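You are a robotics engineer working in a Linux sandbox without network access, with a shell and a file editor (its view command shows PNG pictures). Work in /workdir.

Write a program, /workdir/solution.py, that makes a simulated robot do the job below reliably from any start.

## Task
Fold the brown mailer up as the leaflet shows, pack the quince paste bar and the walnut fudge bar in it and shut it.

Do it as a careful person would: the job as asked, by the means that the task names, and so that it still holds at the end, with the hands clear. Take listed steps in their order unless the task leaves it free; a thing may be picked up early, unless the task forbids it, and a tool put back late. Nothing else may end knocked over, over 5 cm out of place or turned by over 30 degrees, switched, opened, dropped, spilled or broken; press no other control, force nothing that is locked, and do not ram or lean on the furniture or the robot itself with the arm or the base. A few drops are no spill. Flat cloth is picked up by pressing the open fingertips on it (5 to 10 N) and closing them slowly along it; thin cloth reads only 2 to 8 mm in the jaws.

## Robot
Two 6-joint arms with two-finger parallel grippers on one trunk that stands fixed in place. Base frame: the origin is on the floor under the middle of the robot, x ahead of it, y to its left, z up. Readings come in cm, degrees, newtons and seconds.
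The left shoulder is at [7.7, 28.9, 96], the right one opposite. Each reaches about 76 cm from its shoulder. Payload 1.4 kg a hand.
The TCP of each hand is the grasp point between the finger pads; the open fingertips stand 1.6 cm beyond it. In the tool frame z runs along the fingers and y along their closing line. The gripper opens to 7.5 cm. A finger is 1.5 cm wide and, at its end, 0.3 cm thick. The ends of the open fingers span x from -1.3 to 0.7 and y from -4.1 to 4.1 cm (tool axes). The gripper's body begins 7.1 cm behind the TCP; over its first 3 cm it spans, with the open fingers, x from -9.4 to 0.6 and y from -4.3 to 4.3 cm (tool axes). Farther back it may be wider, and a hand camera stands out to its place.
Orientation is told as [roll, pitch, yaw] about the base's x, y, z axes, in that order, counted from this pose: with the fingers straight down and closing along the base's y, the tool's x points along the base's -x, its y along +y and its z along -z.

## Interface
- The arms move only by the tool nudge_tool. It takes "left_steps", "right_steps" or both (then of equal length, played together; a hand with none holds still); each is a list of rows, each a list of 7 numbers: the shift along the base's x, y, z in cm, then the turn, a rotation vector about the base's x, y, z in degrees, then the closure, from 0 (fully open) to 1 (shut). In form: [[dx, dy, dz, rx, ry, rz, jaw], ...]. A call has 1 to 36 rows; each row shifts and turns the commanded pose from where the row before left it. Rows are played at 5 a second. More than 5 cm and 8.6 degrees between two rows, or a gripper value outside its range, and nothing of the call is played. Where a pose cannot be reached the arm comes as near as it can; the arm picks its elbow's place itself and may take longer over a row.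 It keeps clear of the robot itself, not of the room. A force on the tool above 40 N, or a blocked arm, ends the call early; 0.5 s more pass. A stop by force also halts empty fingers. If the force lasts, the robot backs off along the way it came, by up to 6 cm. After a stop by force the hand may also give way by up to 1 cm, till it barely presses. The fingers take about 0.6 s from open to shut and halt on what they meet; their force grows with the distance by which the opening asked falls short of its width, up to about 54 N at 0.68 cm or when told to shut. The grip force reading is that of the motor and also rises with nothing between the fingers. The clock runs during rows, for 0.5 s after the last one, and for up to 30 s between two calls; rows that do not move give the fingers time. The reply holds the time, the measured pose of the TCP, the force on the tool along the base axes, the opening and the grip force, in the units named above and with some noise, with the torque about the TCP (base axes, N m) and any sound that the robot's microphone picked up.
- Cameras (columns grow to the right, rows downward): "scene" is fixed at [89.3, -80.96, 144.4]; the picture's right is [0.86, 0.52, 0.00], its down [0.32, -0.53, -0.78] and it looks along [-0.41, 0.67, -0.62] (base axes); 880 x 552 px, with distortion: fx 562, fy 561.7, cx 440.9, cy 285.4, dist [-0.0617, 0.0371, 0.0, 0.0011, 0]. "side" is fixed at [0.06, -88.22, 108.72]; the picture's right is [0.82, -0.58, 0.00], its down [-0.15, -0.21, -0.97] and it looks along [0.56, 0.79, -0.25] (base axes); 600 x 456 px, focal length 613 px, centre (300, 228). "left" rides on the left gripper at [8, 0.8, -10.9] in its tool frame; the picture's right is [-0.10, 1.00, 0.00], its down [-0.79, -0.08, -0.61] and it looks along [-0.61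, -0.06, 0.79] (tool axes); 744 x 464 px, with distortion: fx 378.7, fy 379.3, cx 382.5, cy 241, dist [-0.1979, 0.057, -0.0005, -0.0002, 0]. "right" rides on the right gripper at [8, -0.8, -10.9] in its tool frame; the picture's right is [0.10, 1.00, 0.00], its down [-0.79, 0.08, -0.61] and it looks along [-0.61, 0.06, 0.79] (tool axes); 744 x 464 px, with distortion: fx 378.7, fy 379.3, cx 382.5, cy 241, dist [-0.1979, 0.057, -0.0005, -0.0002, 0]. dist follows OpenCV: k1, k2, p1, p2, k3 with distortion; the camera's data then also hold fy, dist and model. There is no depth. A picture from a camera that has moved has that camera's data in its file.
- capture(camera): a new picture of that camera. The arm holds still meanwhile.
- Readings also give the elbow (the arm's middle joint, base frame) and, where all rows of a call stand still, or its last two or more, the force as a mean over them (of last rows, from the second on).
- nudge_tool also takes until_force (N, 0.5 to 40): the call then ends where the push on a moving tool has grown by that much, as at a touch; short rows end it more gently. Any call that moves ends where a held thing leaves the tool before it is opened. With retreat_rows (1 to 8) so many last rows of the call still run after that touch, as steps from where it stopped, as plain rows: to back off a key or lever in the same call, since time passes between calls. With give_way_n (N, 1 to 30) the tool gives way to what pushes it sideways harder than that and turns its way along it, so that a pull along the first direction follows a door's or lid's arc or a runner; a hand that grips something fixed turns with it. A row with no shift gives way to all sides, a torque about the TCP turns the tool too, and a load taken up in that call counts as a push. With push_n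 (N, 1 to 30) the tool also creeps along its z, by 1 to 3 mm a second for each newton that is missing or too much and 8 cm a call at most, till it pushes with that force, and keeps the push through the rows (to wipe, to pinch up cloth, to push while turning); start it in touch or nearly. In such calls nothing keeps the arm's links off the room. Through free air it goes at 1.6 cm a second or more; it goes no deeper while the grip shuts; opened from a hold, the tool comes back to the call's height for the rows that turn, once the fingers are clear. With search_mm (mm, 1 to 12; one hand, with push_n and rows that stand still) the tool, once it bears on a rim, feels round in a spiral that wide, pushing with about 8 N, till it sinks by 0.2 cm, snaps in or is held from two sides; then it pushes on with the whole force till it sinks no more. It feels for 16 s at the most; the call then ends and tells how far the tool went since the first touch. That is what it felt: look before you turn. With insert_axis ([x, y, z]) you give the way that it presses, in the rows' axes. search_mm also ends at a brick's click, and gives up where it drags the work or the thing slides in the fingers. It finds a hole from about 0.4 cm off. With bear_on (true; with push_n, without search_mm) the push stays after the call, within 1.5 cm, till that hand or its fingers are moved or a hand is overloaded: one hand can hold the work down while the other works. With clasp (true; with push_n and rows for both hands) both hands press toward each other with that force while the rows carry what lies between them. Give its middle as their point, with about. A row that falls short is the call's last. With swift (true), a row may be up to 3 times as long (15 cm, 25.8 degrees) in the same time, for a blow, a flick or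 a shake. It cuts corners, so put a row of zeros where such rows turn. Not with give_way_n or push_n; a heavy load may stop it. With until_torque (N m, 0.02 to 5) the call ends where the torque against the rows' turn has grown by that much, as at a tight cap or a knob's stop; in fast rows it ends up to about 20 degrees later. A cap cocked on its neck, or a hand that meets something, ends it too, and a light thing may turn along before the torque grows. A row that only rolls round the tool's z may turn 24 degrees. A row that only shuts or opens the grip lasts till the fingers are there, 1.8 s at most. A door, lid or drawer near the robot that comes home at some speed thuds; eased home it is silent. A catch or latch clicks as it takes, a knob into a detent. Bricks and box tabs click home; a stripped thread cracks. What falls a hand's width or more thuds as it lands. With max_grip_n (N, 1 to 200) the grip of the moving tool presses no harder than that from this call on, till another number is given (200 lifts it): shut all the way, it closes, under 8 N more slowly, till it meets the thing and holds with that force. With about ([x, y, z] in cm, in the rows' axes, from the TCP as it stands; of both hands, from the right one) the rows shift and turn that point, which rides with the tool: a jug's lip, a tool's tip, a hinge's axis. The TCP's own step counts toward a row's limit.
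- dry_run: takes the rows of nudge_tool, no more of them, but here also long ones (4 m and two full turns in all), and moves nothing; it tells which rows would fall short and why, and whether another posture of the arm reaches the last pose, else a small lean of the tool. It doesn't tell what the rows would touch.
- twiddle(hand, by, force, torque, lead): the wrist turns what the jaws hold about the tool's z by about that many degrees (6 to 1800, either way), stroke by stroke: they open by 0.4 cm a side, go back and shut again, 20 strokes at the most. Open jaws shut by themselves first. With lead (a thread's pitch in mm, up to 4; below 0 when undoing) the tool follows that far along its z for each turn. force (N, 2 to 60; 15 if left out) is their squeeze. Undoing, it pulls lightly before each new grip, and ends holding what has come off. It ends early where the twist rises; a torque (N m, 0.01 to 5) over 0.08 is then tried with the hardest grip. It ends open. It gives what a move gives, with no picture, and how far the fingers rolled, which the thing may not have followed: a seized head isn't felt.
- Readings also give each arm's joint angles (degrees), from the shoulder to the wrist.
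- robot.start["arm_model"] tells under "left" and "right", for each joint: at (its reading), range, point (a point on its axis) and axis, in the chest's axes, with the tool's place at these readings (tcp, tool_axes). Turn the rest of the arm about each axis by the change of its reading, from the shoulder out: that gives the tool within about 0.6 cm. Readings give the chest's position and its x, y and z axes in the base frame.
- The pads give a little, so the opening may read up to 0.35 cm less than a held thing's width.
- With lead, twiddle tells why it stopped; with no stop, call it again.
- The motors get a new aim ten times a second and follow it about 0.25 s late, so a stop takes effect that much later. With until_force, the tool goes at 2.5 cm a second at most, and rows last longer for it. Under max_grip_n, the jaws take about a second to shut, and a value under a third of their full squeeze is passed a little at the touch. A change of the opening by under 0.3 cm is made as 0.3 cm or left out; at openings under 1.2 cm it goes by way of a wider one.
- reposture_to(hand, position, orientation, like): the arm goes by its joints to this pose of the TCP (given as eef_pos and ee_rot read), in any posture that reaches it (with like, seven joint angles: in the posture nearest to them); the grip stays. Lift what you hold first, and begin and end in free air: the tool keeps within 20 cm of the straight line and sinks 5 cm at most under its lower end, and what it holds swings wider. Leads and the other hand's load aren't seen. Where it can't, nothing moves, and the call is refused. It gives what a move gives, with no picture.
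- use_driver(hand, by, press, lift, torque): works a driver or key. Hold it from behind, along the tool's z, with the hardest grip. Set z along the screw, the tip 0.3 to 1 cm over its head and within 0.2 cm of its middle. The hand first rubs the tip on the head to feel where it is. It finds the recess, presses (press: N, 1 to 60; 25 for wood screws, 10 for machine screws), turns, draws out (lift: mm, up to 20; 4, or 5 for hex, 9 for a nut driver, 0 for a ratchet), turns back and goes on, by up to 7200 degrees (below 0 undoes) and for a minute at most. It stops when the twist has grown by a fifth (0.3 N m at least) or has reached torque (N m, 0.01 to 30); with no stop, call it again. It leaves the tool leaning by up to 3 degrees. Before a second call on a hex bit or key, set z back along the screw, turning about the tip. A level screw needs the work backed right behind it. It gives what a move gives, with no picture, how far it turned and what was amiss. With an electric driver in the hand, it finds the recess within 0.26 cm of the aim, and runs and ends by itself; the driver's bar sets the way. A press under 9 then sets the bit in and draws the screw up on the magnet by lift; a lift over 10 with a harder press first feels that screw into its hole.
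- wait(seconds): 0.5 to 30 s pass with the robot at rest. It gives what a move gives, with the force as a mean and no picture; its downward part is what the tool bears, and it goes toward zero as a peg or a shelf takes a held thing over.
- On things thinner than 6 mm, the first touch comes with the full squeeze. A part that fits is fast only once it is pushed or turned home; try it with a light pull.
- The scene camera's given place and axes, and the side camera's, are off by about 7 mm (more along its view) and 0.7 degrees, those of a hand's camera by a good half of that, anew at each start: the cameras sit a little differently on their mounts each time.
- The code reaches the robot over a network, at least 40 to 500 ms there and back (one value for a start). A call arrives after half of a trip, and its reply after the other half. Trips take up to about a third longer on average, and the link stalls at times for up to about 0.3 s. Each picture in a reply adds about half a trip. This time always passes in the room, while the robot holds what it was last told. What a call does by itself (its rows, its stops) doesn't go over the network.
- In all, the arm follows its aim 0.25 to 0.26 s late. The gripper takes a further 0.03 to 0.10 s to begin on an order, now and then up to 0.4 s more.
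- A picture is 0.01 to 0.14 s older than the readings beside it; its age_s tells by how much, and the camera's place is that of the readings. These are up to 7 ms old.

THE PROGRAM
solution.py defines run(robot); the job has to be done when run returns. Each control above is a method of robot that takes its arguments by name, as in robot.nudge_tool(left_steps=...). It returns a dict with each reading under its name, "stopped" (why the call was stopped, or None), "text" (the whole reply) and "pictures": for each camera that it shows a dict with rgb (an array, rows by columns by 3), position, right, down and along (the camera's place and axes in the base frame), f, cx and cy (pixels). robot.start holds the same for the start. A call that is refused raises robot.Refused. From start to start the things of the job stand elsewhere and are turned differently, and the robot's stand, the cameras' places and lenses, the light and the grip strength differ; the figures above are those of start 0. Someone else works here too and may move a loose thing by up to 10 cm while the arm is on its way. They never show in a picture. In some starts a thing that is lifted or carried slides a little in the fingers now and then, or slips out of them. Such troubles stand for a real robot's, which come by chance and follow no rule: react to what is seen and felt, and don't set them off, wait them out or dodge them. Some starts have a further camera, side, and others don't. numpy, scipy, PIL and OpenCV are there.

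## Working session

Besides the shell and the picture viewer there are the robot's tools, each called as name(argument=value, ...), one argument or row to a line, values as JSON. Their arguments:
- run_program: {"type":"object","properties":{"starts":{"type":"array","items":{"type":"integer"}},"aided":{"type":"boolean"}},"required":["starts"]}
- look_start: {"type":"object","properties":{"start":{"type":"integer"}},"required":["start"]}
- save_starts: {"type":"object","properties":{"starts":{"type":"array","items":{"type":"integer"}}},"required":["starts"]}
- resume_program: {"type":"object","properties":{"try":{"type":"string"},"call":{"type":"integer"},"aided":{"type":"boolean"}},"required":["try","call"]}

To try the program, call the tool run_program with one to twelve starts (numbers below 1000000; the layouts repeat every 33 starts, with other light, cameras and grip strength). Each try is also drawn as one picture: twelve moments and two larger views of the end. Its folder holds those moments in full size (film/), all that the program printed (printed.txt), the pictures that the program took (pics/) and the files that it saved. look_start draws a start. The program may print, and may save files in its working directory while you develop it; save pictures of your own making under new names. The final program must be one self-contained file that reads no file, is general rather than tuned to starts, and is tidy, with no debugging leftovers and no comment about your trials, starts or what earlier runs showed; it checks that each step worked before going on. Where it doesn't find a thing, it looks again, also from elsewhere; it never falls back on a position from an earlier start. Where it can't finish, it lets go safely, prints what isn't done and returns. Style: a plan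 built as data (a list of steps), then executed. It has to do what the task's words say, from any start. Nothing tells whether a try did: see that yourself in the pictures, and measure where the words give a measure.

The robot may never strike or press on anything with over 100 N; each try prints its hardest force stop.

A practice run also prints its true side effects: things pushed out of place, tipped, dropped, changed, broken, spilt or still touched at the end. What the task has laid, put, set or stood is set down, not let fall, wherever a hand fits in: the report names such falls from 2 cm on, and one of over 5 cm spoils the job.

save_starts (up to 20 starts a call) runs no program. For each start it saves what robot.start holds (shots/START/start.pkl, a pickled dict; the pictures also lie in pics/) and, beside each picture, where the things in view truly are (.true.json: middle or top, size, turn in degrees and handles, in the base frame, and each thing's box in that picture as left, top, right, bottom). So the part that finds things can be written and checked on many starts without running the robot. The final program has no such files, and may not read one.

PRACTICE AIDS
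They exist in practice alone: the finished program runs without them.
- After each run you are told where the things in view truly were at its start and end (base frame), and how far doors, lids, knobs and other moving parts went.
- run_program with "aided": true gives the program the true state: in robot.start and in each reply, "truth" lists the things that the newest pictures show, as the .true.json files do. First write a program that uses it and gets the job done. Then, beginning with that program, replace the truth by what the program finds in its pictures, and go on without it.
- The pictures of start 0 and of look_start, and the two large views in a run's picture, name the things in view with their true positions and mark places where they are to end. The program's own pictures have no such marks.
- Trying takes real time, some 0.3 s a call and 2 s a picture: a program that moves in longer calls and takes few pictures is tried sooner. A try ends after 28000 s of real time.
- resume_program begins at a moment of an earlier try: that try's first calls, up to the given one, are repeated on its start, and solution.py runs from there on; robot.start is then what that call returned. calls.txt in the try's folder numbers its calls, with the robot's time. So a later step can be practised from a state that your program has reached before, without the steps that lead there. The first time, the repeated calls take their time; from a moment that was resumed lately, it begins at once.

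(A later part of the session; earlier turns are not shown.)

run_program(
  starts=[0,1,3,5,6,8,10,13,19,22,28,31],
  aided=true,
)

```text
start 0: the program ran to its end; ended at 1497 s after 790 calls; force stops 0; side effects: none; picture: runs/065_start0/film.png
truly, at the start (base frame, cm): brown mailer middle [47.2, -0.8, 74.1], turned -54.0 degrees; quince paste bar middle [48.4, 34.0, 74.9], turned -13.0 degrees; brown mailer inside top [47.5, -0.6, 74.3], turned -54.0 degrees; walnut fudge bar middle [59.0, -49.2, 74.8], turned -31.0 degrees; brown mailer left inner wall middle [36.0, 14.6, 74.1], turned to 0.0 degrees (shut 90.0, open 0.0); brown mailer left wall top middle [37.9, 11.9, 74.1], turned to 0.0 degrees (shut 90.0, open 0.0); brown mailer left front ear middle [33.5, 3.4, 74.1], turned to -0.0 degrees (shut 90.0, open 0.0); brown mailer left outer wall middle [39.9, 9.2, 74.1], turned to -0.0 degrees (shut 90.0, open 0.0); brown mailer left back ear middle [47.4, 13.5, 74.1], turned to 0.0 degrees (shut 90.0, open 0.0); brown mailer front wall middle [40.2, -5.9, 74.1], turned to 0.0 degrees (shut 90.0, open 0.0); brown mailer back wall middle [54.3, 4.3, 74.1], turned to -0.0 degrees (shut 90.0, open 0.0); brown mailer left lid wing middle [55.1, 17.8, 74.1], turned to 0.0 degrees (shut 90.0, open 0.0); brown mailer lid middle [61.2, 9.3, 74.1], turned to -0.0 degrees (shut 90.0, open 0.0); brown mailer right front ear middle [47.0, -15.2, 74.1], turned to -0.0 degrees (shut 90.0, open 0.0); brown mailer right outer wall middle [54.5, -10.9, 74.1], turned to -0.0 degrees (shut 90.0, open 0.0); brown mailer right back ear middle [60.9, -5.1, 74.1], turned to 0.0 degrees (shut 90.0, open 0.0)
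truly, at the end (base frame, cm): brown mailer middle [42.0, 1.5, 74.1], turned -77.0 degrees; quince paste bar middle [42.2, 1.3, 75.2], turned -81.0 degrees; brown mailer inside top [42.4, 1.6, 74.3], turned -77.0 degrees; walnut fudge bar middle [41.7, 1.2, 77.0], turned 100.0 degrees; brown mailer left lid wing middle [39.8, 9.5, 81.4], turned to 88.9 degrees (shut 90.0, open 0.0); brown mailer left wall top middle [39.9, 10.3, 80.2], turned to 93.1 degrees (shut 90.0, open 0.0); brown mailer tuck flap middle [35.9, 0.1, 87.0], turned to 15.6 degrees (shut 90.0, open 0.0); brown mailer right lid wing middle [43.5, -6.5, 81.4], turned to 89.8 degrees (shut 90.0, open 0.0); brown mailer left front ear middle [36.9, 9.6, 77.1], turned to 89.5 degrees (shut 90.0, open 0.0); brown mailer left outer wall middle [39.8, 10.6, 77.2], turned to 89.6 degrees (shut 90.0, open 0.0); brown mailer right wall top middle [44.1, -7.2, 80.2], turned to 92.8 degrees (shut 90.0, open 0.0); brown mailer left inner wall middle [40.0, 10.0, 77.2], turned to 86.2 degrees (shut 90.0, open 0.0); brown mailer right front ear middle [41.0, -7.9, 77.1], turned to 89.5 degrees (shut 90.0, open 0.0); brown mailer left back ear middle [42.9, 11.0, 77.0], turned to 89.5 degrees (shut 90.0, open 0.0); brown mailer lid middle [42.9, 1.8, 83.2], turned to 56.1 degrees (shut 90.0, open 0.0); brown mailer right outer wall middle [44.1, -7.6, 77.2], turned to 89.6 degrees (shut 90.0, open 0.0)
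truly, parts that move: brown mailer left inner wall turns from 90 (shut) to 0 (open) degrees: 0 at the start, 0 to 105.6 on the way, 86.2 at the end; brown mailer left wall top turns from 90 (shut) to 0 (open) degrees: 0 at the start, 0 to 99.3 on the way, 93.1 at the end; brown mailer left front ear turns from 90 (shut) to 0 (open) degrees: -0 at the start, -23.6 to 152.7 on the way, 89.5 at the end; brown mailer left outer wall turns from 90 (shut) to 0 (open) degrees: -0 at the start, -0.1 to 90.4 on the way, 89.6 at the end; brown mailer left back ear turns from 90 (shut) to 0 (open) degrees: 0 at the start, -38.2 to 149.4 on the way, 89.5 at the end; brown mailer front wall turns from 90 (shut) to 0 (open) degrees: 0 at the start, 0 to 146.7 on the way, 90.3 at the end; brown mailer back wall turns from 90 (shut) to 0 (open) degrees: -0 at the start, -0 to 150.9 on the way, 91 at the end; brown mailer left lid wing turns from 90 (shut) to 0 (open) degrees: 0 at the start, 0 to 151.6 on the way, 88.9 at the end
raise the front wall: the front wall does not come off the table
pack the quince paste bar: the quince paste bar is not in the jaws
fold the tuck flap: the move was cut short (stopped in row 29 (right hand): the arm was blocked; the commanded pose is now the measured one)
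Not done: shut the lid
END 17.3 call 790 t1496 cpu44 pics 170 M(42.0,1.5,74.1 y-77 t0) err(1.1 -0.1 0.2) fwall=86/90 Ltop=90/93 Lin=90/86 Rtop=89/93 Rwing=94/90
tries 3.2 3.3 3.4 3.5 4.2 7.2 12.2 17.2 17.3

start 1: the program ran to its end; ended at 686 s after 355 calls; force stops 0; side effects: none; picture: runs/065_start1/film.png
truly, at the start (base frame, cm): brown mailer middle [38.7, -9.2, 74.1], turned -118.0 degrees; quince paste bar middle [45.6, 25.8, 74.9], turned -127.0 degrees; brown mailer inside top [39.0, -9.4, 74.3], turned -118.0 degrees; walnut fudge bar middle [46.0, -40.2, 74.8], turned -36.0 degrees; brown mailer right inner wall middle [29.8, -26.1, 74.1], turned to 0.0 degrees (shut 90.0, open 0.0); brown mailer right wall top middle [31.3, -23.2, 74.1], turned to 0.0 degrees (shut 90.0, open 0.0); brown mailer right back ear middle [40.9, -23.4, 74.1], turned to 0.0 degrees (shut 90.0, open 0.0); brown mailer right outer wall middle [32.9, -20.2, 74.1], turned to -0.0 degrees (shut 90.0, open 0.0); brown mailer right lid wing middle [49.1, -26.5, 74.1], turned to 0.0 degrees (shut 90.0, open 0.0); brown mailer right front ear middle [25.7, -15.4, 74.1], turned to -0.0 degrees (shut 90.0, open 0.0); brown mailer left front ear middle [36.5, 5.0, 74.1], turned to -0.0 degrees (shut 90.0, open 0.0); brown mailer back wall middle [46.4, -13.3, 74.1], turned to -0.0 degrees (shut 90.0, open 0.0); brown mailer front wall middle [31.0, -5.2, 74.1], turned to -0.0 degrees (shut 90.0, open 0.0); brown mailer lid middle [53.9, -17.3, 74.1], turned to 0.0 degrees (shut 90.0, open 0.0); brown mailer left outer wall middle [44.5, 1.8, 74.1], turned to -0.0 degrees (shut 90.0, open 0.0); brown mailer left wall top middle [46.1, 4.8, 74.1], turned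 to 0.0 degrees (shut 90.0, open 0.0)
truly, at the end (base frame, cm): brown mailer middle [38.3, 8.0, 74.1], turned -177.0 degrees; quince paste bar middle [42.2, 41.5, 74.9], turned 180.0 degrees; brown mailer inside top [38.3, 7.6, 74.3], turned -177.0 degrees; walnut fudge bar middle [42.7, -41.5, 74.8], turned 1.0 degrees; brown mailer right lid wing middle [28.6, -9.7, 74.2], turned to 0.0 degrees (shut 90.0, open 0.0); brown mailer tuck flap middle [39.4, -17.4, 74.2], turned to 0.0 degrees (shut 90.0, open 0.0); brown mailer lid middle [39.0, -9.2, 74.2], turned to -0.0 degrees (shut 90.0, open 0.0); brown mailer right back ear middle [27.2, -1.0, 74.2], turned to 0.0 degrees (shut 90.0, open 0.0); brown mailer right front ear middle [26.4, 16.1, 74.2], turned to 0.0 degrees (shut 90.0, open 0.0); brown mailer back wall middle [38.7, -0.7, 74.2], turned to 0.0 degrees (shut 90.0, open 0.0); brown mailer front wall middle [37.9, 16.7, 74.2], turned to 0.0 degrees (shut 90.0, open 0.0); brown mailer left lid wing middle [49.5, -8.8, 74.2], turned to 0.0 degrees (shut 90.0, open 0.0); brown mailer right outer wall middle [25.9, 7.5, 74.2], turned to 0.0 degrees (shut 90.0, open 0.0); brown mailer right wall top middle [22.5, 7.3, 74.2], turned to -0.0 degrees (shut 90.0, open 0.0); brown mailer right inner wall middle [19.2, 7.2, 74.2], turned to -0.0 degrees (shut 90.0, open 0.0); brown mailer left front ear middle [49.4, 17.1, 74.2], turned to 0.1 degrees (shut 90.0, open 0.0)
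truly, parts that move: brown mailer right inner wall turns from 90 (shut) to 0 (open) degrees: 0 at the start, 0 to 0 on the way, -0 at the end; brown mailer right wall top turns from 90 (shut) to 0 (open) degrees: 0 at the start, 0 to 0 on the way, -0 at the end; brown mailer right back ear turns from 90 (shut) to 0 (open) degrees: 0 at the start, 0 to 0 on the way, 0 at the end; brown mailer right outer wall turns from 90 (shut) to 0 (open) degrees: -0 at the start, -0 to -0 on the way, 0 at the end; brown mailer right lid wing turns from 90 (shut) to 0 (open) degrees: 0 at the start, 0 to 0 on the way, 0 at the end; brown mailer right front ear turns from 90 (shut) to 0 (open) degrees: -0 at the start, -0 to -0 on the way, 0 at the end; brown mailer left front ear turns from 90 (shut) to 0 (open) degrees: -0 at the start, -0 to 0.1 on the way, 0.1 at the end; brown mailer back wall turns from 90 (shut) to 0 (open) degrees: -0 at the start, -0 to -0 on the way, 0 at the end
raise the front wall: the front wall does not come off the table
raise the front wall: the front wall does not come off the table
raise the front wall: the front wall does not come off the table
raise the front wall: the front wall does not come off the table
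Not done: raise the front wall; raise the back wall; stand both walls upright; turn the mailer to face the robot; fold the left ears in; fold the right ears in; fold and lock the right side wall; fold and lock the left side wall; pack the quince paste bar; pack the walnut fudge bar; fold the left wing; fold the right wing; fold the tuck flap; shut the lid
END 4.4 call 355 t684 cpu21 pics 80 M(38.3,8.0,74.1 y-177 t0) err(-0.1 0.2 -0.6) 
tries 4.2 4.3 4.4

start 3: the program ran to its end; ended at 1327 s after 655 calls; force stops 1, the hardest at 40 N; side effects: none; picture: runs/065_start3/film.png
truly, at the start (base frame, cm): brown mailer middle [41.7, -12.3, 74.1], turned -119.0 degrees; quince paste bar middle [55.0, 19.3, 74.9], turned -84.0 degrees; brown mailer inside top [42.1, -12.4, 74.3], turned -119.0 degrees; walnut fudge bar middle [42.0, -39.2, 74.8], turned -17.0 degrees; brown mailer right outer wall middle [35.6, -23.1, 74.1], turned to -0.0 degrees (shut 90.0, open 0.0); brown mailer right wall top middle [34.0, -26.0, 74.1], turned to 0.0 degrees (shut 90.0, open 0.0); brown mailer right front ear middle [28.6, -18.1, 74.1], turned to -0.0 degrees (shut 90.0, open 0.0); brown mailer right inner wall middle [32.4, -28.9, 74.1], turned to 0.0 degrees (shut 90.0, open 0.0); brown mailer right back ear middle [43.6, -26.5, 74.1], turned to 0.0 degrees (shut 90.0, open 0.0); brown mailer front wall middle [34.2, -8.0, 74.1], turned to 0.0 degrees (shut 90.0, open 0.0); brown mailer back wall middle [49.3, -16.5, 74.1], turned to -0.0 degrees (shut 90.0, open 0.0); brown mailer right lid wing middle [51.7, -29.8, 74.1], turned to 0.0 degrees (shut 90.0, open 0.0); brown mailer lid middle [56.8, -20.7, 74.1], turned to -0.0 degrees (shut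 90.0, open 0.0); brown mailer left front ear middle [39.9, 2.0, 74.1], turned to -0.0 degrees (shut 90.0, open 0.0); brown mailer left outer wall middle [47.8, -1.4, 74.1], turned to -0.0 degrees (shut 90.0, open 0.0); brown mailer left back ear middle [54.8, -6.4, 74.1], turned to 0.0 degrees (shut 90.0, open 0.0)
truly, at the end (base frame, cm): brown mailer middle [37.2, -3.3, 74.1], turned -94.0 degrees; quince paste bar middle [41.5, 41.5, 74.9], turned 1.0 degrees; brown mailer inside top [37.6, -3.3, 74.3], turned -94.0 degrees; walnut fudge bar middle [42.0, -41.5, 74.8], turned 1.0 degrees; brown mailer right lid wing middle [43.1, -14.1, 85.7], turned to 1.1 degrees (shut 90.0, open 0.0); brown mailer right wall top middle [36.6, -12.3, 80.2], turned to 93.0 degrees (shut 90.0, open 0.0); brown mailer left lid wing middle [44.5, 6.7, 85.7], turned to -0.4 degrees (shut 90.0, open 0.0); brown mailer right front ear middle [33.4, -12.1, 77.1], turned to 89.5 degrees (shut 90.0, open 0.0); brown mailer tuck flap middle [44.6, -3.8, 93.8], turned to 12.8 degrees (shut 90.0, open 0.0); brown mailer right outer wall middle [36.6, -12.6, 77.2], turned to 89.6 degrees (shut 90.0, open 0.0); brown mailer right inner wall middle [36.7, -11.9, 77.2], turned to 86.3 degrees (shut 90.0, open 0.0); brown mailer right back ear middle [39.8, -12.5, 77.1], turned to 89.5 degrees (shut 90.0, open 0.0); brown mailer left front ear middle [34.4, 5.1, 77.1], turned to 107.2 degrees (shut 90.0, open 0.0); brown mailer left wall top middle [38.1, 11.8, 74.7], turned to 142.2 degrees (shut 90.0, open 0.0); brown mailer lid middle [43.8, -3.7, 85.7], turned to -9.6 degrees (shut 90.0, open 0.0); brown mailer left inner wall middle [37.9, 8.5, 74.7], turned to 37.9 degrees (shut 90.0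, open 0.0)
truly, parts that move: brown mailer right outer wall turns from 90 (shut) to 0 (open) degrees: -0 at the start, -0 to 90.5 on the way, 89.6 at the end; brown mailer right wall top turns from 90 (shut) to 0 (open) degrees: 0 at the start, -0.8 to 98.1 on the way, 93 at the end; brown mailer right front ear turns from 90 (shut) to 0 (open) degrees: -0 at the start, -17.1 to 160.3 on the way, 89.5 at the end; brown mailer right inner wall turns from 90 (shut) to 0 (open) degrees: 0 at the start, 0 to 110.2 on the way, 86.3 at the end; brown mailer right back ear turns from 90 (shut) to 0 (open) degrees: 0 at the start, -50.4 to 147.7 on the way, 89.5 at the end; brown mailer front wall turns from 90 (shut) to 0 (open) degrees: 0 at the start, 0 to 144.1 on the way, 88.6 at the end; brown mailer back wall turns from 90 (shut) to 0 (open) degrees: -0 at the start, -0 to 153.8 on the way, 89.7 at the end; brown mailer right lid wing turns from 90 (shut) to 0 (open) degrees: 0 at the start, 0 to 3.7 on the way, 1.1 at the end
clear the walnut fudge bar out of the way: the walnut fudge bar has been moved
raise the front wall: the front wall does not come off the table
raise the front wall: the front wall does not come off the table
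fold and lock the left side wall: the move was cut short (row 1 (row 1: the arm would meet the other arm; short by 2.0 cm and 3.0 degrees))
fold and lock the left side wall: the move was cut short (stopped in row 3 (left hand): the force on the tool passed its limit at 40 N (the readings are from after the stop); the commanded pose is now the measured one)
Not done: fold and lock the left side wall; pack the quince paste bar; pack the walnut fudge bar; fold the left wing; fold the right wing; fold the tuck flap; shut the lid
END 11.3 call 655 t1326 cpu33 pics 116 M(37.2,-3.3,74.1 y-94 t0) err(0.9 0.2 -0.2) Lfear=95/107 Lbear=83/107 Lout=-0/4 Ltop=75/142 Lin=99/38 Rtop=89/93 Rin=90/86
tries 2.2 4.2 4.3 7.2 11.2 11.3

start 5: the program ran to its end; ended at 1339 s after 699 calls; force stops 0; side effects: none; picture: runs/065_start5/film.png
truly, at the start (base frame, cm): brown mailer middle [45.9, 18.8, 74.1], turned 122.0 degrees; quince paste bar middle [55.8, 47.2, 74.9], turned 38.0 degrees; brown mailer inside top [45.6, 18.6, 74.3], turned 122.0 degrees; walnut fudge bar middle [39.0, -16.9, 74.8], turned 27.0 degrees; brown mailer tuck flap middle [24.3, 5.4, 74.1], turned to -0.0 degrees (shut 90.0, open 0.0); brown mailer lid middle [31.2, 9.7, 74.1], turned to -0.0 degrees (shut 90.0, open 0.0); brown mailer left lid wing middle [36.7, 0.8, 74.1], turned to 0.0 degrees (shut 90.0, open 0.0); brown mailer right inner wall middle [35.8, 35.0, 74.1], turned to 0.0 degrees (shut 90.0, open 0.0); brown mailer right wall top middle [37.6, 32.2, 74.1], turned to 0.0 degrees (shut 90.0, open 0.0); brown mailer right outer wall middle [39.4, 29.3, 74.1], turned to -0.0 degrees (shut 90.0, open 0.0); brown mailer right back ear middle [32.6, 24.0, 74.1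], turned to 0.0 degrees (shut 90.0, open 0.0); brown mailer right lid wing middle [25.7, 18.6, 74.1], turned to 0.0 degrees (shut 90.0, open 0.0); brown mailer right front ear middle [47.1, 33.0, 74.1], turned to -0.0 degrees (shut 90.0, open 0.0); brown mailer back wall middle [38.5, 14.2, 74.1], turned to -0.0 degrees (shut 90.0, open 0.0); brown mailer left back ear middle [44.6, 4.5, 74.1], turned to 0.0 degrees (shut 90.0, open 0.0); brown mailer front wall middle [53.3, 23.3, 74.1], turned to 0.0 degrees (shut 90.0, open 0.0)
truly, at the end (base frame, cm): brown mailer middle [44.5, 1.4, 74.1], turned -79.0 degrees; quince paste bar middle [44.6, 2.3, 75.2], turned -83.0 degrees; brown mailer inside top [44.9, 1.5, 74.3], turned -79.0 degrees; walnut fudge bar middle [43.9, 1.2, 77.0], turned 98.0 degrees; brown mailer left lid wing middle [42.7, 9.4, 81.5], turned to 89.0 degrees (shut 90.0, open 0.0); brown mailer left wall top middle [42.8, 10.3, 80.2], turned to 93.2 degrees (shut 90.0, open 0.0); brown mailer tuck flap middle [38.5, 0.3, 85.6], turned to 52.6 degrees (shut 90.0, open 0.0); brown mailer right lid wing middle [45.7, -6.8, 81.5], turned to 88.5 degrees (shut 90.0, open 0.0); brown mailer left front ear middle [39.8, 9.7, 77.0], turned to 89.5 degrees (shut 90.0, open 0.0); brown mailer right wall top middle [46.1, -7.5, 80.2], turned to 92.8 degrees (shut 90.0, open 0.0); brown mailer left outer wall middle [42.8, 10.6, 77.2], turned to 89.6 degrees (shut 90.0, open 0.0); brown mailer left inner wall middle [42.9, 9.9, 77.2], turned to 86.2 degrees (shut 90.0, open 0.0); brown mailer right front ear middle [43.1, -8.0, 77.0], turned to 89.5 degrees (shut 90.0, open 0.0); brown mailer left back ear middle [45.9, 10.8, 77.0], turned to 89.5 degrees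 (shut 90.0, open 0.0); brown mailer right outer wall middle [46.2, -7.8, 77.2], turned to 89.6 degrees (shut 90.0, open 0.0); brown mailer lid middle [45.5, 1.6, 83.4], turned to 54.4 degrees (shut 90.0, open 0.0)
truly, parts that move: brown mailer tuck flap turns from 90 (shut) to 0 (open) degrees: -0 at the start, -0 to 91.4 on the way, 52.6 at the end; brown mailer lid turns from 90 (shut) to 0 (open) degrees: -0 at the start, -23.7 to 88.3 on the way, 54.4 at the end; brown mailer left lid wing turns from 90 (shut) to 0 (open) degrees: 0 at the start, 0 to 152.2 on the way, 89 at the end; brown mailer right inner wall turns from 90 (shut) to 0 (open) degrees: 0 at the start, 0 to 110.7 on the way, 86.5 at the end; brown mailer right wall top turns from 90 (shut) to 0 (open) degrees: 0 at the start, -0.8 to 98.3 on the way, 92.8 at the end; brown mailer right outer wall turns from 90 (shut) to 0 (open) degrees: -0 at the start, -0 to 90.5 on the way, 89.6 at the end; brown mailer right back ear turns from 90 (shut) to 0 (open) degrees: 0 at the start, -43.4 to 147.9 on the way, 89.5 at the end; brown mailer right lid wing turns from 90 (shut) to 0 (open) degrees: 0 at the start, 0 to 151 on the way, 88.5 at the end
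raise the front wall: the front wall does not come off the table
raise the back wall: the tuck flap does not come off the table
fold the tuck flap: the move was cut short (stopped in row 29 (right hand): the arm was blocked; the commanded pose is now the measured one)
Not done: shut the lid
END 17.3 call 699 t1339 cpu37 pics 139 M(44.5,1.4,74.1 y-79 t0) err(0.5 -0.1 -0.4) fwall=87/91 Ltop=89/93 Lin=89/86 Rtop=89/93 Rin=90/86 Rwing=98/88
tries 4.2 5.2 7.2 17.2 17.3

start 6: the program ran to its end; ended at 1343 s after 644 calls; force stops 1, the hardest at 40 N; side effects: none; picture: runs/065_start6/film.png
truly, at the start (base frame, cm): brown mailer middle [45.6, -14.6, 74.1], turned -125.0 degrees; quince paste bar middle [42.2, 16.8, 74.9], turned 4.0 degrees; brown mailer inside top [45.9, -14.9, 74.3], turned -125.0 degrees; walnut fudge bar middle [43.2, -37.0, 74.8], turned 7.0 degrees; brown mailer right wall top middle [36.5, -27.5, 74.1], turned to 0.0 degrees (shut 90.0, open 0.0); brown mailer right inner wall middle [34.6, -30.2, 74.1], turned to 0.0 degrees (shut 90.0, open 0.0); brown mailer right outer wall middle [38.4, -24.7, 74.1], turned to -0.0 degrees (shut 90.0, open 0.0); brown mailer right front ear middle [32.0, -19.0, 74.1], turned to -0.0 degrees (shut 90.0, open 0.0); brown mailer right back ear middle [46.0, -29.0, 74.1], turned to 0.0 degrees (shut 90.0, open 0.0); brown mailer front wall middle [38.5, -9.6, 74.1], turned to 0.0 degrees (shut 90.0, open 0.0); brown mailer back wall middle [52.7, -19.7, 74.1], turned to -0.0 degrees (shut 90.0, open 0.0); brown mailer right lid wing middle [53.7, -33.2, 74.1], turned to 0.0 degrees (shut 90.0, open 0.0); brown mailer lid middle [59.7, -24.6, 74.1], turned to -0.0 degrees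 (shut 90.0, open 0.0); brown mailer left front ear middle [45.3, -0.3, 74.1], turned to -0.0 degrees (shut 90.0, open 0.0); brown mailer left outer wall middle [52.8, -4.5, 74.1], turned to -0.0 degrees (shut 90.0, open 0.0); brown mailer left back ear middle [59.2, -10.2, 74.1], turned to 0.0 degrees (shut 90.0, open 0.0)
truly, at the end (base frame, cm): brown mailer middle [40.6, -0.5, 74.1], turned -84.0 degrees; quince paste bar middle [40.8, 0.0, 75.2], turned -86.0 degrees; brown mailer inside top [41.0, -0.4, 74.3], turned -84.0 degrees; walnut fudge bar middle [40.4, -0.5, 77.0], turned 95.0 degrees; brown mailer left wall top middle [39.6, 8.5, 80.2], turned to 92.9 degrees (shut 90.0, open 0.0); brown mailer right wall top middle [41.6, -9.4, 80.2], turned to 92.9 degrees (shut 90.0, open 0.0); brown mailer left front ear middle [36.4, 8.1, 77.1], turned to 89.5 degrees (shut 90.0, open 0.0); brown mailer right front ear middle [38.4, -9.8, 77.1], turned to 89.5 degrees (shut 90.0, open 0.0); brown mailer left outer wall middle [39.6, 8.8, 77.2], turned to 89.6 degrees (shut 90.0, open 0.0); brown mailer left lid wing middle [39.8, 7.7, 77.8], turned to 89.0 degrees (shut 90.0, open 0.0); brown mailer left inner wall middle [39.6, 8.1, 77.2], turned to 86.4 degrees (shut 90.0, open 0.0); brown mailer right outer wall middle [41.6, -9.8, 77.2], turned to 89.6 degrees (shut 90.0, open 0.0); brown mailer right lid wing middle [41.6, -8.6, 77.8], turned to 89.0 degrees (shut 90.0, open 0.0); brown mailer right inner wall middle [41.5, -9.0, 77.2], turned to 86.4 degrees (shut 90.0, open 0.0); brown mailer left back ear middle [42.7, 8.8, 77.0], turned to 89.5 degrees (shut 90.0, open 0.0); brown mailer right back ear middle [44.6, -9.1, 77.0], turned to 89.5 degrees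 (shut 90.0, open 0.0)
truly, parts that move: brown mailer right wall top turns from 90 (shut) to 0 (open) degrees: 0 at the start, -0.8 to 98.7 on the way, 92.9 at the end; brown mailer right inner wall turns from 90 (shut) to 0 (open) degrees: 0 at the start, 0 to 108 on the way, 86.4 at the end; brown mailer right outer wall turns from 90 (shut) to 0 (open) degrees: -0 at the start, -0 to 90.5 on the way, 89.6 at the end; brown mailer right front ear turns from 90 (shut) to 0 (open) degrees: -0 at the start, -25.1 to 153.6 on the way, 89.5 at the end; brown mailer right back ear turns from 90 (shut) to 0 (open) degrees: 0 at the start, -29.4 to 150.6 on the way, 89.5 at the end; brown mailer front wall turns from 90 (shut) to 0 (open) degrees: 0 at the start, 0 to 147.1 on the way, 89.3 at the end; brown mailer back wall turns from 90 (shut) to 0 (open) degrees: -0 at the start, -0 to 148.7 on the way, 90.9 at the end; brown mailer right lid wing turns from 90 (shut) to 0 (open) degrees: 0 at the start, 0 to 151.2 on the way, 89 at the end
clear the walnut fudge bar out of the way: the walnut fudge bar has been moved
raise the back wall: the move was cut short (stopped in row 4 (right hand): the force on the tool passed its limit at 40 N (the readings are from after the stop); the commanded pose is now the measured one)
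pack the walnut fudge bar: the walnut fudge bar is not in the jaws
The mailer is folded, packed and shut.
END 17.1 call 644 t1341 cpu34 pics 147 M(40.6,-0.5,74.1 y-84 t0) err(0.3 0.2 0.5) tuck=85/88 Ltop=90/93 Lin=90/86 Rtop=89/93 Rin=90/86
tries 2.2 5.2 7.2 13.2

start 8: the program ran to its end; ended at 1090 s after 577 calls; force stops 0; side effects: none; picture: runs/065_start8/film.png
truly, at the start (base frame, cm): brown mailer middle [49.9, -20.4, 74.1], turned 150.0 degrees; quince paste bar middle [48.0, 17.8, 74.9], turned 82.0 degrees; brown mailer inside top [49.7, -20.7, 74.3], turned 150.0 degrees; walnut fudge bar middle [55.3, -56.3, 74.8], turned -24.0 degrees; brown mailer tuck flap middle [37.2, -42.4, 74.1], turned to -0.0 degrees (shut 90.0, open 0.0); brown mailer right lid wing middle [32.2, -30.1, 74.1], turned to 0.0 degrees (shut 90.0, open 0.0); brown mailer lid middle [41.3, -35.3, 74.1], turned to -0.0 degrees (shut 90.0, open 0.0); brown mailer left lid wing middle [50.3, -40.6, 74.1], turned to 0.0 degrees (shut 90.0, open 0.0); brown mailer right back ear middle [35.7, -22.0, 74.1], turned to 0.0 degrees (shut 90.0, open 0.0); brown mailer back wall middle [45.5, -27.9, 74.1], turned to -0.0 degrees (shut 90.0, open 0.0)
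truly, at the end (base frame, cm): brown mailer middle [40.8, 0.5, 74.1], turned -84.0 degrees; quince paste bar middle [41.3, 0.6, 75.2], turned 93.0 degrees; brown mailer inside top [41.2, 0.5, 74.3], turned -84.0 degrees; walnut fudge bar middle [40.3, 0.5, 77.0], turned 95.0 degrees; brown mailer left wall top middle [39.9, 9.4, 80.2], turned to 93.1 degrees (shut 90.0, open 0.0); brown mailer right wall top middle [41.7, -8.5, 80.2], turned to 93.1 degrees (shut 90.0, open 0.0); brown mailer left front ear middle [36.7, 9.1, 77.1], turned to 89.5 degrees (shut 90.0, open 0.0); brown mailer left outer wall middle [39.9, 9.8, 77.2], turned to 89.6 degrees (shut 90.0, open 0.0); brown mailer left lid wing middle [40.1, 8.6, 77.8], turned to 91.3 degrees (shut 90.0, open 0.0); brown mailer left inner wall middle [39.9, 9.1, 77.2], turned to 86.2 degrees (shut 90.0, open 0.0); brown mailer right front ear middle [38.5, -8.8, 77.1], turned to 89.5 degrees (shut 90.0, open 0.0); brown mailer left back ear middle [43.0, 9.7, 77.0], turned to 89.5 degrees (shut 90.0, open 0.0); brown mailer right outer wall middle [41.7, -8.8, 77.2], turned to 89.6 degrees (shut 90.0, open 0.0); brown mailer right lid wing middle [41.7, -7.7, 77.8], turned to 90.2 degrees (shut 90.0, open 0.0); brown mailer right inner wall middle [41.7, -8.1, 77.2], turned to 86.2 degrees (shut 90.0, open 0.0); brown mailer right back ear middle [44.8, -8.2, 77.0], turned to 89.5 degrees (shut 90.0, open 0.0)
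truly, parts that move: brown mailer tuck flap turns from 90 (shut) to 0 (open) degrees: -0 at the start, -0 to 111.9 on the way, 88.1 at the end; brown mailer right lid wing turns from 90 (shut) to 0 (open) degrees: 0 at the start, 0 to 153.6 on the way, 90.2 at the end; brown mailer lid turns from 90 (shut) to 0 (open) degrees: -0 at the start, -18.6 to 91.5 on the way, 91.5 at the end; brown mailer left lid wing turns from 90 (shut) to 0 (open) degrees: 0 at the start, 0 to 155.3 on the way, 91.3 at the end; brown mailer right back ear turns from 90 (shut) to 0 (open) degrees: 0 at the start, -28.4 to 151.7 on the way, 89.5 at the end; brown mailer back wall turns from 90 (shut) to 0 (open) degrees: -0 at the start, -0 to 148.4 on the way, 90.9 at the end; brown mailer right outer wall turns from 90 (shut) to 0 (open) degrees: -0 at the start, -0 to 90.4 on the way, 89.6 at the end; brown mailer right wall top turns from 90 (shut) to 0 (open) degrees: -0 at the start, -0.7 to 98.8 on the way, 93.1 at the end
The mailer is folded, packed and shut.
END 17.1 call 577 t1090 cpu30 pics 124 M(40.8,0.5,74.1 y-84 t0) err(-0.2 0.1 0.3) Ltop=90/93 Lin=90/86 Rtop=89/93 Rin=89/86
tries 3.2 7.2

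start 10: the program ran to its end; ended at 1185 s after 649 calls; force stops 0; side effects: none; picture: runs/065_start10/film.png
truly, at the start (base frame, cm): brown mailer middle [40.8, 0.0, 74.1], turned -73.0 degrees; quince paste bar middle [38.3, 33.8, 74.9], turned 62.0 degrees; brown mailer inside top [41.2, 0.1, 74.3], turned -73.0 degrees; walnut fudge bar middle [66.5, -21.2, 74.8], turned -69.0 degrees; brown mailer left wall top middle [36.1, 15.1, 74.1], turned to 0.0 degrees (shut 90.0, open 0.0); brown mailer left inner wall middle [35.1, 18.2, 74.1], turned to 0.0 degrees (shut 90.0, open 0.0); brown mailer left front ear middle [29.2, 8.4, 74.1], turned to -0.0 degrees (shut 90.0, open 0.0); brown mailer left outer wall middle [37.1, 11.8, 74.1], turned to -0.0 degrees (shut 90.0, open 0.0); brown mailer left back ear middle [45.5, 13.5, 74.1], turned to 0.0 degrees (shut 90.0, open 0.0); brown mailer front wall middle [32.5, -2.6, 74.1], turned to 0.0 degrees (shut 90.0, open 0.0); brown mailer back wall middle [49.1, 2.6, 74.1], turned to -0.0 degrees (shut 90.0, open 0.0); brown mailer left lid wing middle [54.2, 15.2, 74.1], turned to 0.0 degrees (shut 90.0, open 0.0); neck gasket middle [37.6, -66.0, 74.3], turned -90.0 degrees; brown mailer lid middle [57.2, 5.2, 74.1], turned to -0.0 degrees (shut 90.0, open 0.0); brown mailer right front ear middle [36.1, -13.5, 74.1], turned to -0.0 degrees (shut 90.0, open 0.0); brown mailer right outer wall middle [44.5, -11.8, 74.1], turned to -0.0 degrees (shut 90.0, open 0.0)
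truly, at the end (base frame, cm): brown mailer middle [39.9, -0.2, 74.1], turned -84.0 degrees; quince paste bar middle [40.2, -0.5, 75.2], turned -86.0 degrees; brown mailer inside top [40.3, -0.1, 74.3], turned -84.0 degrees; walnut fudge bar middle [39.7, -0.7, 77.0], turned 95.0 degrees; brown mailer left wall top middle [38.9, 8.8, 80.2], turned to 92.9 degrees (shut 90.0, open 0.0); brown mailer right wall top middle [40.9, -9.1, 80.2], turned to 92.9 degrees (shut 90.0, open 0.0); brown mailer left front ear middle [35.7, 8.4, 77.1], turned to 89.5 degrees (shut 90.0, open 0.0); brown mailer right front ear middle [37.7, -9.5, 77.1], turned to 89.5 degrees (shut 90.0, open 0.0); brown mailer left outer wall middle [38.8, 9.1, 77.2], turned to 89.6 degrees (shut 90.0, open 0.0); brown mailer left lid wing middle [39.0, 8.0, 77.8], turned to 89.6 degrees (shut 90.0, open 0.0); brown mailer left inner wall middle [38.9, 8.4, 77.2], turned to 86.4 degrees (shut 90.0, open 0.0); brown mailer right outer wall middle [40.9, -9.5, 77.2], turned to 89.6 degrees (shut 90.0, open 0.0); brown mailer right lid wing middle [40.9, -8.3, 77.8], turned to 89.4 degrees (shut 90.0, open 0.0); brown mailer right inner wall middle [40.8, -8.8, 77.2], turned to 86.4 degrees (shut 90.0, open 0.0); brown mailer left back ear middle [42.0, 9.1, 77.0], turned to 89.5 degrees (shut 90.0, open 0.0); brown mailer right back ear middle [43.9, -8.8, 77.0], turned to 89.5 degrees (shut 90.0, open 0.0)
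truly, parts that move: brown mailer left wall top turns from 90 (shut) to 0 (open) degrees: 0 at the start, -0.9 to 99.5 on the way, 92.9 at the end; brown mailer left inner wall turns from 90 (shut) to 0 (open) degrees: 0 at the start, 0 to 106.4 on the way, 86.4 at the end; brown mailer left front ear turns from 90 (shut) to 0 (open) degrees: -0 at the start, -13.6 to 153.1 on the way, 89.5 at the end; brown mailer left outer wall turns from 90 (shut) to 0 (open) degrees: -0 at the start, -0.2 to 90.4 on the way, 89.6 at the end; brown mailer left back ear turns from 90 (shut) to 0 (open) degrees: 0 at the start, -29.2 to 147.4 on the way, 89.5 at the end; brown mailer front wall turns from 90 (shut) to 0 (open) degrees: 0 at the start, -0.1 to 142.9 on the way, 89.3 at the end; brown mailer back wall turns from 90 (shut) to 0 (open) degrees: -0 at the start, -0 to 148.6 on the way, 90.9 at the end; brown mailer left lid wing turns from 90 (shut) to 0 (open) degrees: 0 at the start, 0 to 152.7 on the way, 89.6 at the end
clear the walnut fudge bar out of the way: the walnut fudge bar had to be drawn nearer first
lay the blank crosswise: the move was cut short (row 1 (row 1: the arm would meet the robot's body; short by 0.6 cm and 1.0 degrees))
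The mailer is folded, packed and shut.
END 17.1 call 649 t1184 cpu34 pics 144 M(39.9,-0.2,74.1 y-84 t0) err(0.2 0.4 0.5) tuck=84/88 Ltop=90/93 Lin=90/86 Rtop=90/93 Rin=90/86
tries 2.2 3.2 3.3 3.4 3.5 3.6 3.7 7.2

start 13: the program ran to its end; ended at 1099 s after 530 calls; force stops 1, the hardest at 40 N; side effects: none; picture: runs/065_start13/film.png
truly, at the start (base frame, cm): brown mailer middle [31.6, -9.7, 74.1], turned -90.0 degrees; quince paste bar middle [41.9, 22.3, 74.9], turned 25.0 degrees; brown mailer inside top [32.0, -9.7, 74.3], turned -90.0 degrees; walnut fudge bar middle [41.9, -42.3, 74.8], turned -134.0 degrees; brown mailer left front ear middle [23.0, 1.8, 74.1], turned to -0.0 degrees (shut 90.0, open 0.0); brown mailer left wall top middle [31.5, 6.1, 74.1], turned to 0.0 degrees (shut 90.0, open 0.0); brown mailer left outer wall middle [31.5, 2.7, 74.1], turned to -0.0 degrees (shut 90.0, open 0.0); brown mailer left inner wall middle [31.5, 9.4, 74.1], turned to 0.0 degrees (shut 90.0, open 0.0); brown mailer left back ear middle [40.1, 1.8, 74.1], turned to 0.0 degrees (shut 90.0, open 0.0); brown mailer front wall middle [22.9, -9.7, 74.1], turned to 0.0 degrees (shut 90.0, open 0.0); brown mailer back wall middle [40.3, -9.7, 74.1], turned to -0.0 degrees (shut 90.0, open 0.0); neck gasket middle [27.6, -81.0, 74.3], turned -90.0 degrees; brown mailer left lid wing middle [48.9, 0.8, 74.1], turned to 0.0 degrees (shut 90.0, open 0.0); level sleeve middle [47.6, -75.0, 77.5], turned -90.0 degrees; riser tube middle [47.6, -81.0, 83.6], turned -90.0 degrees; brown mailer right front ear middle [23.0, -21.2, 74.1], turned to -0.0 degrees (shut 90.0, open 0.0)
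truly, at the end (base frame, cm): brown mailer middle [41.0, -1.3, 74.1], turned -87.0 degrees; quince paste bar middle [42.5, 41.2, 74.9], turned -1.0 degrees; brown mailer inside top [41.4, -1.3, 74.3], turned -87.0 degrees; walnut fudge bar middle [42.5, -41.8, 74.8], turned 180.0 degrees; brown mailer left lid wing middle [46.8, 9.4, 85.8], turned to -0.3 degrees (shut 90.0, open 0.0); brown mailer left wall top middle [40.4, 11.8, 79.3], turned to 31.6 degrees (shut 90.0, open 0.0); brown mailer left inner wall middle [40.6, 8.9, 80.4], turned to 81.8 degrees (shut 90.0, open 0.0); brown mailer right lid wing middle [47.7, -11.5, 85.8], turned to 0.8 degrees (shut 90.0, open 0.0); brown mailer right wall top middle [41.4, -10.3, 80.2], turned to 93.0 degrees (shut 90.0, open 0.0); brown mailer left front ear middle [37.5, 7.6, 77.0], turned to 87.7 degrees (shut 90.0, open 0.0); brown mailer left outer wall middle [40.5, 9.9, 76.6], turned to 51.9 degrees (shut 90.0, open 0.0); brown mailer right front ear middle [38.4, -10.5, 77.0], turned to 89.5 degrees (shut 90.0, open 0.0); brown mailer tuck flap middle [47.8, -1.0, 93.8], turned to 10.4 degrees (shut 90.0, open 0.0); brown mailer right outer wall middle [41.5, -10.7, 77.2], turned to 89.6 degrees (shut 90.0, open 0.0); brown mailer right inner wall middle [41.4, -10.0, 77.2], turned to 86.3 degrees (shut 90.0, open 0.0); brown mailer left back ear middle [43.7, 7.9, 77.0], turned to 87.4 degrees (shut 90.0, open 0.0)
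truly, parts that move: brown mailer left front ear turns from 90 (shut) to 0 (open) degrees: -0 at the start, -18.9 to 157.3 on the way, 87.7 at the end; brown mailer left wall top turns from 90 (shut) to 0 (open) degrees: 0 at the start, -15.3 to 60.7 on the way, 31.6 at the end; brown mailer left outer wall turns from 90 (shut) to 0 (open) degrees: -0 at the start, -0.3 to 90.5 on the way, 51.9 at the end; brown mailer left inner wall turns from 90 (shut) to 0 (open) degrees: 0 at the start, 0 to 140.3 on the way, 81.8 at the end; brown mailer left back ear turns from 90 (shut) to 0 (open) degrees: 0 at the start, -32.9 to 148.1 on the way, 87.4 at the end; brown mailer front wall turns from 90 (shut) to 0 (open) degrees: 0 at the start, 0 to 144.9 on the way, 91.2 at the end; brown mailer back wall turns from 90 (shut) to 0 (open) degrees: -0 at the start, -0 to 149.5 on the way, 90.9 at the end; brown mailer left lid wing turns from 90 (shut) to 0 (open) degrees: 0 at the start, -0.4 to 0.4 on the way, -0.3 at the end
fold and lock the left side wall: the move was cut short (stopped in row 5 (right hand): the force on the tool passed its limit at 40 N (the readings are from after the stop); the commanded pose is now the measured one)
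Not done: fold and lock the left side wall; pack the quince paste bar; pack the walnut fudge bar; fold the left wing; fold the right wing; fold the tuck flap; shut the lid
END 11.3 call 530 t1098 cpu26 pics 95 M(41.0,-1.3,74.1 y-87 t0) err(0.4 0.1 -0.4) Lbear=84/87 Ltop=69/32 Lin=110/82 Rtop=89/93 Rin=90/86
tries 3.2 7.2 11.2 11.3

start 19: the program ran to its end; ended at 1146 s after 606 calls; force stops 0; side effects: none; picture: runs/065_start19/film.png
truly, at the start (base frame, cm): brown mailer middle [47.5, -9.0, 74.1], turned -59.0 degrees; quince paste bar middle [59.9, 19.4, 74.9], turned -102.0 degrees; brown mailer inside top [47.9, -8.7, 74.3], turned -59.0 degrees; walnut fudge bar middle [52.1, -47.0, 74.8], turned 1.0 degrees; brown mailer left inner wall middle [37.6, 7.4, 74.1], turned to 0.0 degrees (shut 90.0, open 0.0); brown mailer left wall top middle [39.3, 4.5, 74.1], turned to 0.0 degrees (shut 90.0, open 0.0); brown mailer left outer wall middle [41.1, 1.6, 74.1], turned to -0.0 degrees (shut 90.0, open 0.0); brown mailer left front ear middle [34.3, -3.6, 74.1], turned to -0.0 degrees (shut 90.0, open 0.0); brown mailer left back ear middle [48.9, 5.3, 74.1], turned to 0.0 degrees (shut 90.0, open 0.0); brown mailer front wall middle [40.1, -13.5, 74.1], turned to 0.0 degrees (shut 90.0, open 0.0); neck gasket middle [42.6, -76.0, 74.3], turned -90.0 degrees; brown mailer left lid wing middle [56.9, 9.0, 74.1], turned to 0.0 degrees (shut 90.0, open 0.0); brown mailer back wall middle [55.0, -4.4, 74.1], turned to -0.0 degrees (shut 90.0, open 0.0); brown mailer lid middle [62.3, 0.0, 74.1], turned to -0.0 degrees (shut 90.0, open 0.0); neck collar middle [42.6, -85.0, 74.4], turned -90.0 degrees; brown mailer right front ear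 middle [46.2, -23.2, 74.1], turned to -0.0 degrees (shut 90.0, open 0.0)
truly, at the end (base frame, cm): brown mailer middle [39.3, -0.3, 74.1], turned -84.0 degrees; quince paste bar middle [39.8, -0.6, 75.2], turned 93.0 degrees; brown mailer inside top [39.7, -0.3, 74.3], turned -84.0 degrees; walnut fudge bar middle [39.0, -0.4, 77.0], turned 95.0 degrees; brown mailer left wall top middle [38.3, 8.7, 80.2], turned to 92.9 degrees (shut 90.0, open 0.0); brown mailer right wall top middle [40.2, -9.3, 80.2], turned to 92.9 degrees (shut 90.0, open 0.0); brown mailer right front ear middle [37.1, -9.6, 77.1], turned to 89.5 degrees (shut 90.0, open 0.0); brown mailer left front ear middle [35.2, 8.3, 77.1], turned to 89.5 degrees (shut 90.0, open 0.0); brown mailer left outer wall middle [38.3, 9.0, 77.2], turned to 89.6 degrees (shut 90.0, open 0.0); brown mailer left lid wing middle [38.5, 7.9, 77.8], turned to 89.1 degrees (shut 90.0, open 0.0); brown mailer left inner wall middle [38.4, 8.3, 77.2], turned to 86.4 degrees (shut 90.0, open 0.0); brown mailer right outer wall middle [40.3, -9.6, 77.2], turned to 89.6 degrees (shut 90.0, open 0.0); brown mailer right lid wing middle [40.2, -8.5, 77.8], turned to 89.0 degrees (shut 90.0, open 0.0); brown mailer right inner wall middle [40.2, -8.9, 77.2], turned to 86.4 degrees (shut 90.0, open 0.0); brown mailer left back ear middle [41.4, 9.0, 77.0], turned to 89.5 degrees (shut 90.0, open 0.0); brown mailer right back ear middle [43.3, -9.0, 77.0], turned to 89.5 degrees (shut 90.0, open 0.0)
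truly, parts that move: brown mailer left inner wall turns from 90 (shut) to 0 (open) degrees: 0 at the start, -0.1 to 106.3 on the way, 86.4 at the end; brown mailer left wall top turns from 90 (shut) to 0 (open) degrees: 0 at the start, -0.6 to 98.2 on the way, 92.9 at the end; brown mailer left outer wall turns from 90 (shut) to 0 (open) degrees: -0 at the start, -0.2 to 90.4 on the way, 89.6 at the end; brown mailer left front ear turns from 90 (shut) to 0 (open) degrees: -0 at the start, -11.9 to 153.7 on the way, 89.5 at the end; brown mailer left back ear turns from 90 (shut) to 0 (open) degrees: 0 at the start, -48.4 to 152.3 on the way, 89.5 at the end; brown mailer front wall turns from 90 (shut) to 0 (open) degrees: 0 at the start, 0 to 142.1 on the way, 89.3 at the end; brown mailer left lid wing turns from 90 (shut) to 0 (open) degrees: 0 at the start, 0 to 151.4 on the way, 89.1 at the end; brown mailer back wall turns from 90 (shut) to 0 (open) degrees: -0 at the start, -0 to 153.2 on the way, 90.9 at the end
clear the quince paste bar out of the way: the quince paste bar had to be drawn nearer first
The mailer is folded, packed and shut.
END 17.1 call 606 t1145 cpu31 pics 133 M(39.3,-0.3,74.1 y-84 t0) err(0.6 0.0 0.1) tuck=84/88 Ltop=90/93 Lin=90/86 Rtop=90/93 Rin=90/86
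tries 1.2 3.2 3.3 7.2

start 22: the program ran to its end; ended at 1119 s after 553 calls; force stops 0; side effects: none; picture: runs/065_start22/film.png
truly, at the start (base frame, cm): brown mailer middle [42.1, -17.7, 74.1], turned 6.0 degrees; quince paste bar middle [35.1, 20.1, 74.9], turned -131.0 degrees; brown mailer inside top [42.0, -17.3, 74.3], turned 6.0 degrees; walnut fudge bar middle [43.0, -50.0, 74.8], turned -104.0 degrees; brown mailer left lid wing middle [30.0, -1.5, 74.1], turned to 0.0 degrees (shut 90.0, open 0.0); brown mailer tuck flap middle [39.6, 7.6, 74.1], turned to -0.0 degrees (shut 90.0, open 0.0); brown mailer left back ear middle [29.8, -10.3, 74.1], turned to 0.0 degrees (shut 90.0, open 0.0); brown mailer lid middle [40.4, -0.5, 74.1], turned to -0.0 degrees (shut 90.0, open 0.0); brown mailer back wall middle [41.2, -9.0, 74.1], turned to -0.0 degrees (shut 90.0, open 0.0); brown mailer left outer wall middle [29.7, -18.9, 74.1], turned to -0.0 degrees (shut 90.0, open 0.0); brown mailer left wall top middle [26.4, -19.2, 74.1], turned to -0.0 degrees (shut 90.0, open 0.0); brown mailer left inner wall middle [23.1, -19.6, 74.1], turned to -0.0 degrees (shut 90.0, open 0.0); brown mailer right lid wing middle [50.8, 0.5, 74.1], turned to 0.0 degrees (shut 90.0, open 0.0); brown mailer right back ear middle [52.7, -8.1, 74.1], turned to 0.0 degrees (shut 90.0, open 0.0); brown mailer left front ear middle [31.5, -27.3, 74.1], turned to -0.0 degrees (shut 90.0, open 0.0); brown mailer front wall middle [42.9, -26.3, 74.1], turned to 0.0 degrees (shut 90.0, open 0.0)
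truly, at the end (base frame, cm): brown mailer middle [39.0, 0.5, 74.1], turned -85.0 degrees; quince paste bar middle [39.4, 0.6, 75.2], turned 93.0 degrees; brown mailer inside top [39.4, 0.6, 74.3], turned -85.0 degrees; walnut fudge bar middle [39.0, 0.8, 77.0], turned 93.0 degrees; brown mailer left wall top middle [38.3, 9.5, 80.2], turned to 93.5 degrees (shut 90.0, open 0.0); brown mailer right wall top middle [39.8, -8.5, 80.2], turned to 92.8 degrees (shut 90.0, open 0.0); brown mailer left front ear middle [35.1, 9.2, 77.1], turned to 89.5 degrees (shut 90.0, open 0.0); brown mailer right front ear middle [36.6, -8.7, 77.1], turned to 89.5 degrees (shut 90.0, open 0.0); brown mailer left outer wall middle [38.3, 9.9, 77.2], turned to 89.6 degrees (shut 90.0, open 0.0); brown mailer left lid wing middle [38.5, 8.7, 77.8], turned to 89.0 degrees (shut 90.0, open 0.0); brown mailer left inner wall middle [38.3, 9.1, 77.2], turned to 85.8 degrees (shut 90.0, open 0.0); brown mailer right outer wall middle [39.8, -8.8, 77.2], turned to 89.6 degrees (shut 90.0, open 0.0); brown mailer right lid wing middle [39.8, -7.7, 77.8], turned to 89.0 degrees (shut 90.0, open 0.0); brown mailer right inner wall middle [39.8, -8.1, 77.2], turned to 86.5 degrees (shut 90.0, open 0.0); brown mailer left back ear middle [41.4, 9.8, 77.0], turned to 89.5 degrees (shut 90.0, open 0.0); brown mailer right back ear middle [42.9, -8.2, 77.0], turned to 89.5 degrees (shut 90.0, open 0.0)
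truly, parts that move: brown mailer left lid wing turns from 90 (shut) to 0 (open) degrees: 0 at the start, 0 to 149.9 on the way, 89 at the end; brown mailer tuck flap turns from 90 (shut) to 0 (open) degrees: -0 at the start, -0 to 108.6 on the way, 88.1 at the end; brown mailer left back ear turns from 90 (shut) to 0 (open) degrees: 0 at the start, -28 to 151.1 on the way, 89.5 at the end; brown mailer lid turns from 90 (shut) to 0 (open) degrees: -0 at the start, -18.1 to 91.5 on the way, 91.5 at the end; brown mailer back wall turns from 90 (shut) to 0 (open) degrees: -0 at the start, -0 to 148.3 on the way, 90.9 at the end; brown mailer left outer wall turns from 90 (shut) to 0 (open) degrees: -0 at the start, -0.3 to 90.4 on the way, 89.6 at the end; brown mailer left wall top turns from 90 (shut) to 0 (open) degrees: -0 at the start, -0.7 to 99.4 on the way, 93.5 at the end; brown mailer left inner wall turns from 90 (shut) to 0 (open) degrees: -0 at the start, -0 to 105.5 on the way, 85.8 at the end
The mailer is folded, packed and shut.
END 17.1 call 553 t1118 cpu28 pics 106 M(39.0,0.5,74.1 y-85 t0) err(-0.1 0.1 -0.2) tuck=85/88 Ltop=89/94 Lin=90/86 Rtop=90/93 Rin=90/86
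tries 7.2

start 28: the program ran to its end; ended at 133 s after 98 calls; force stops 0; side effects: none; picture: runs/065_start28/film.png
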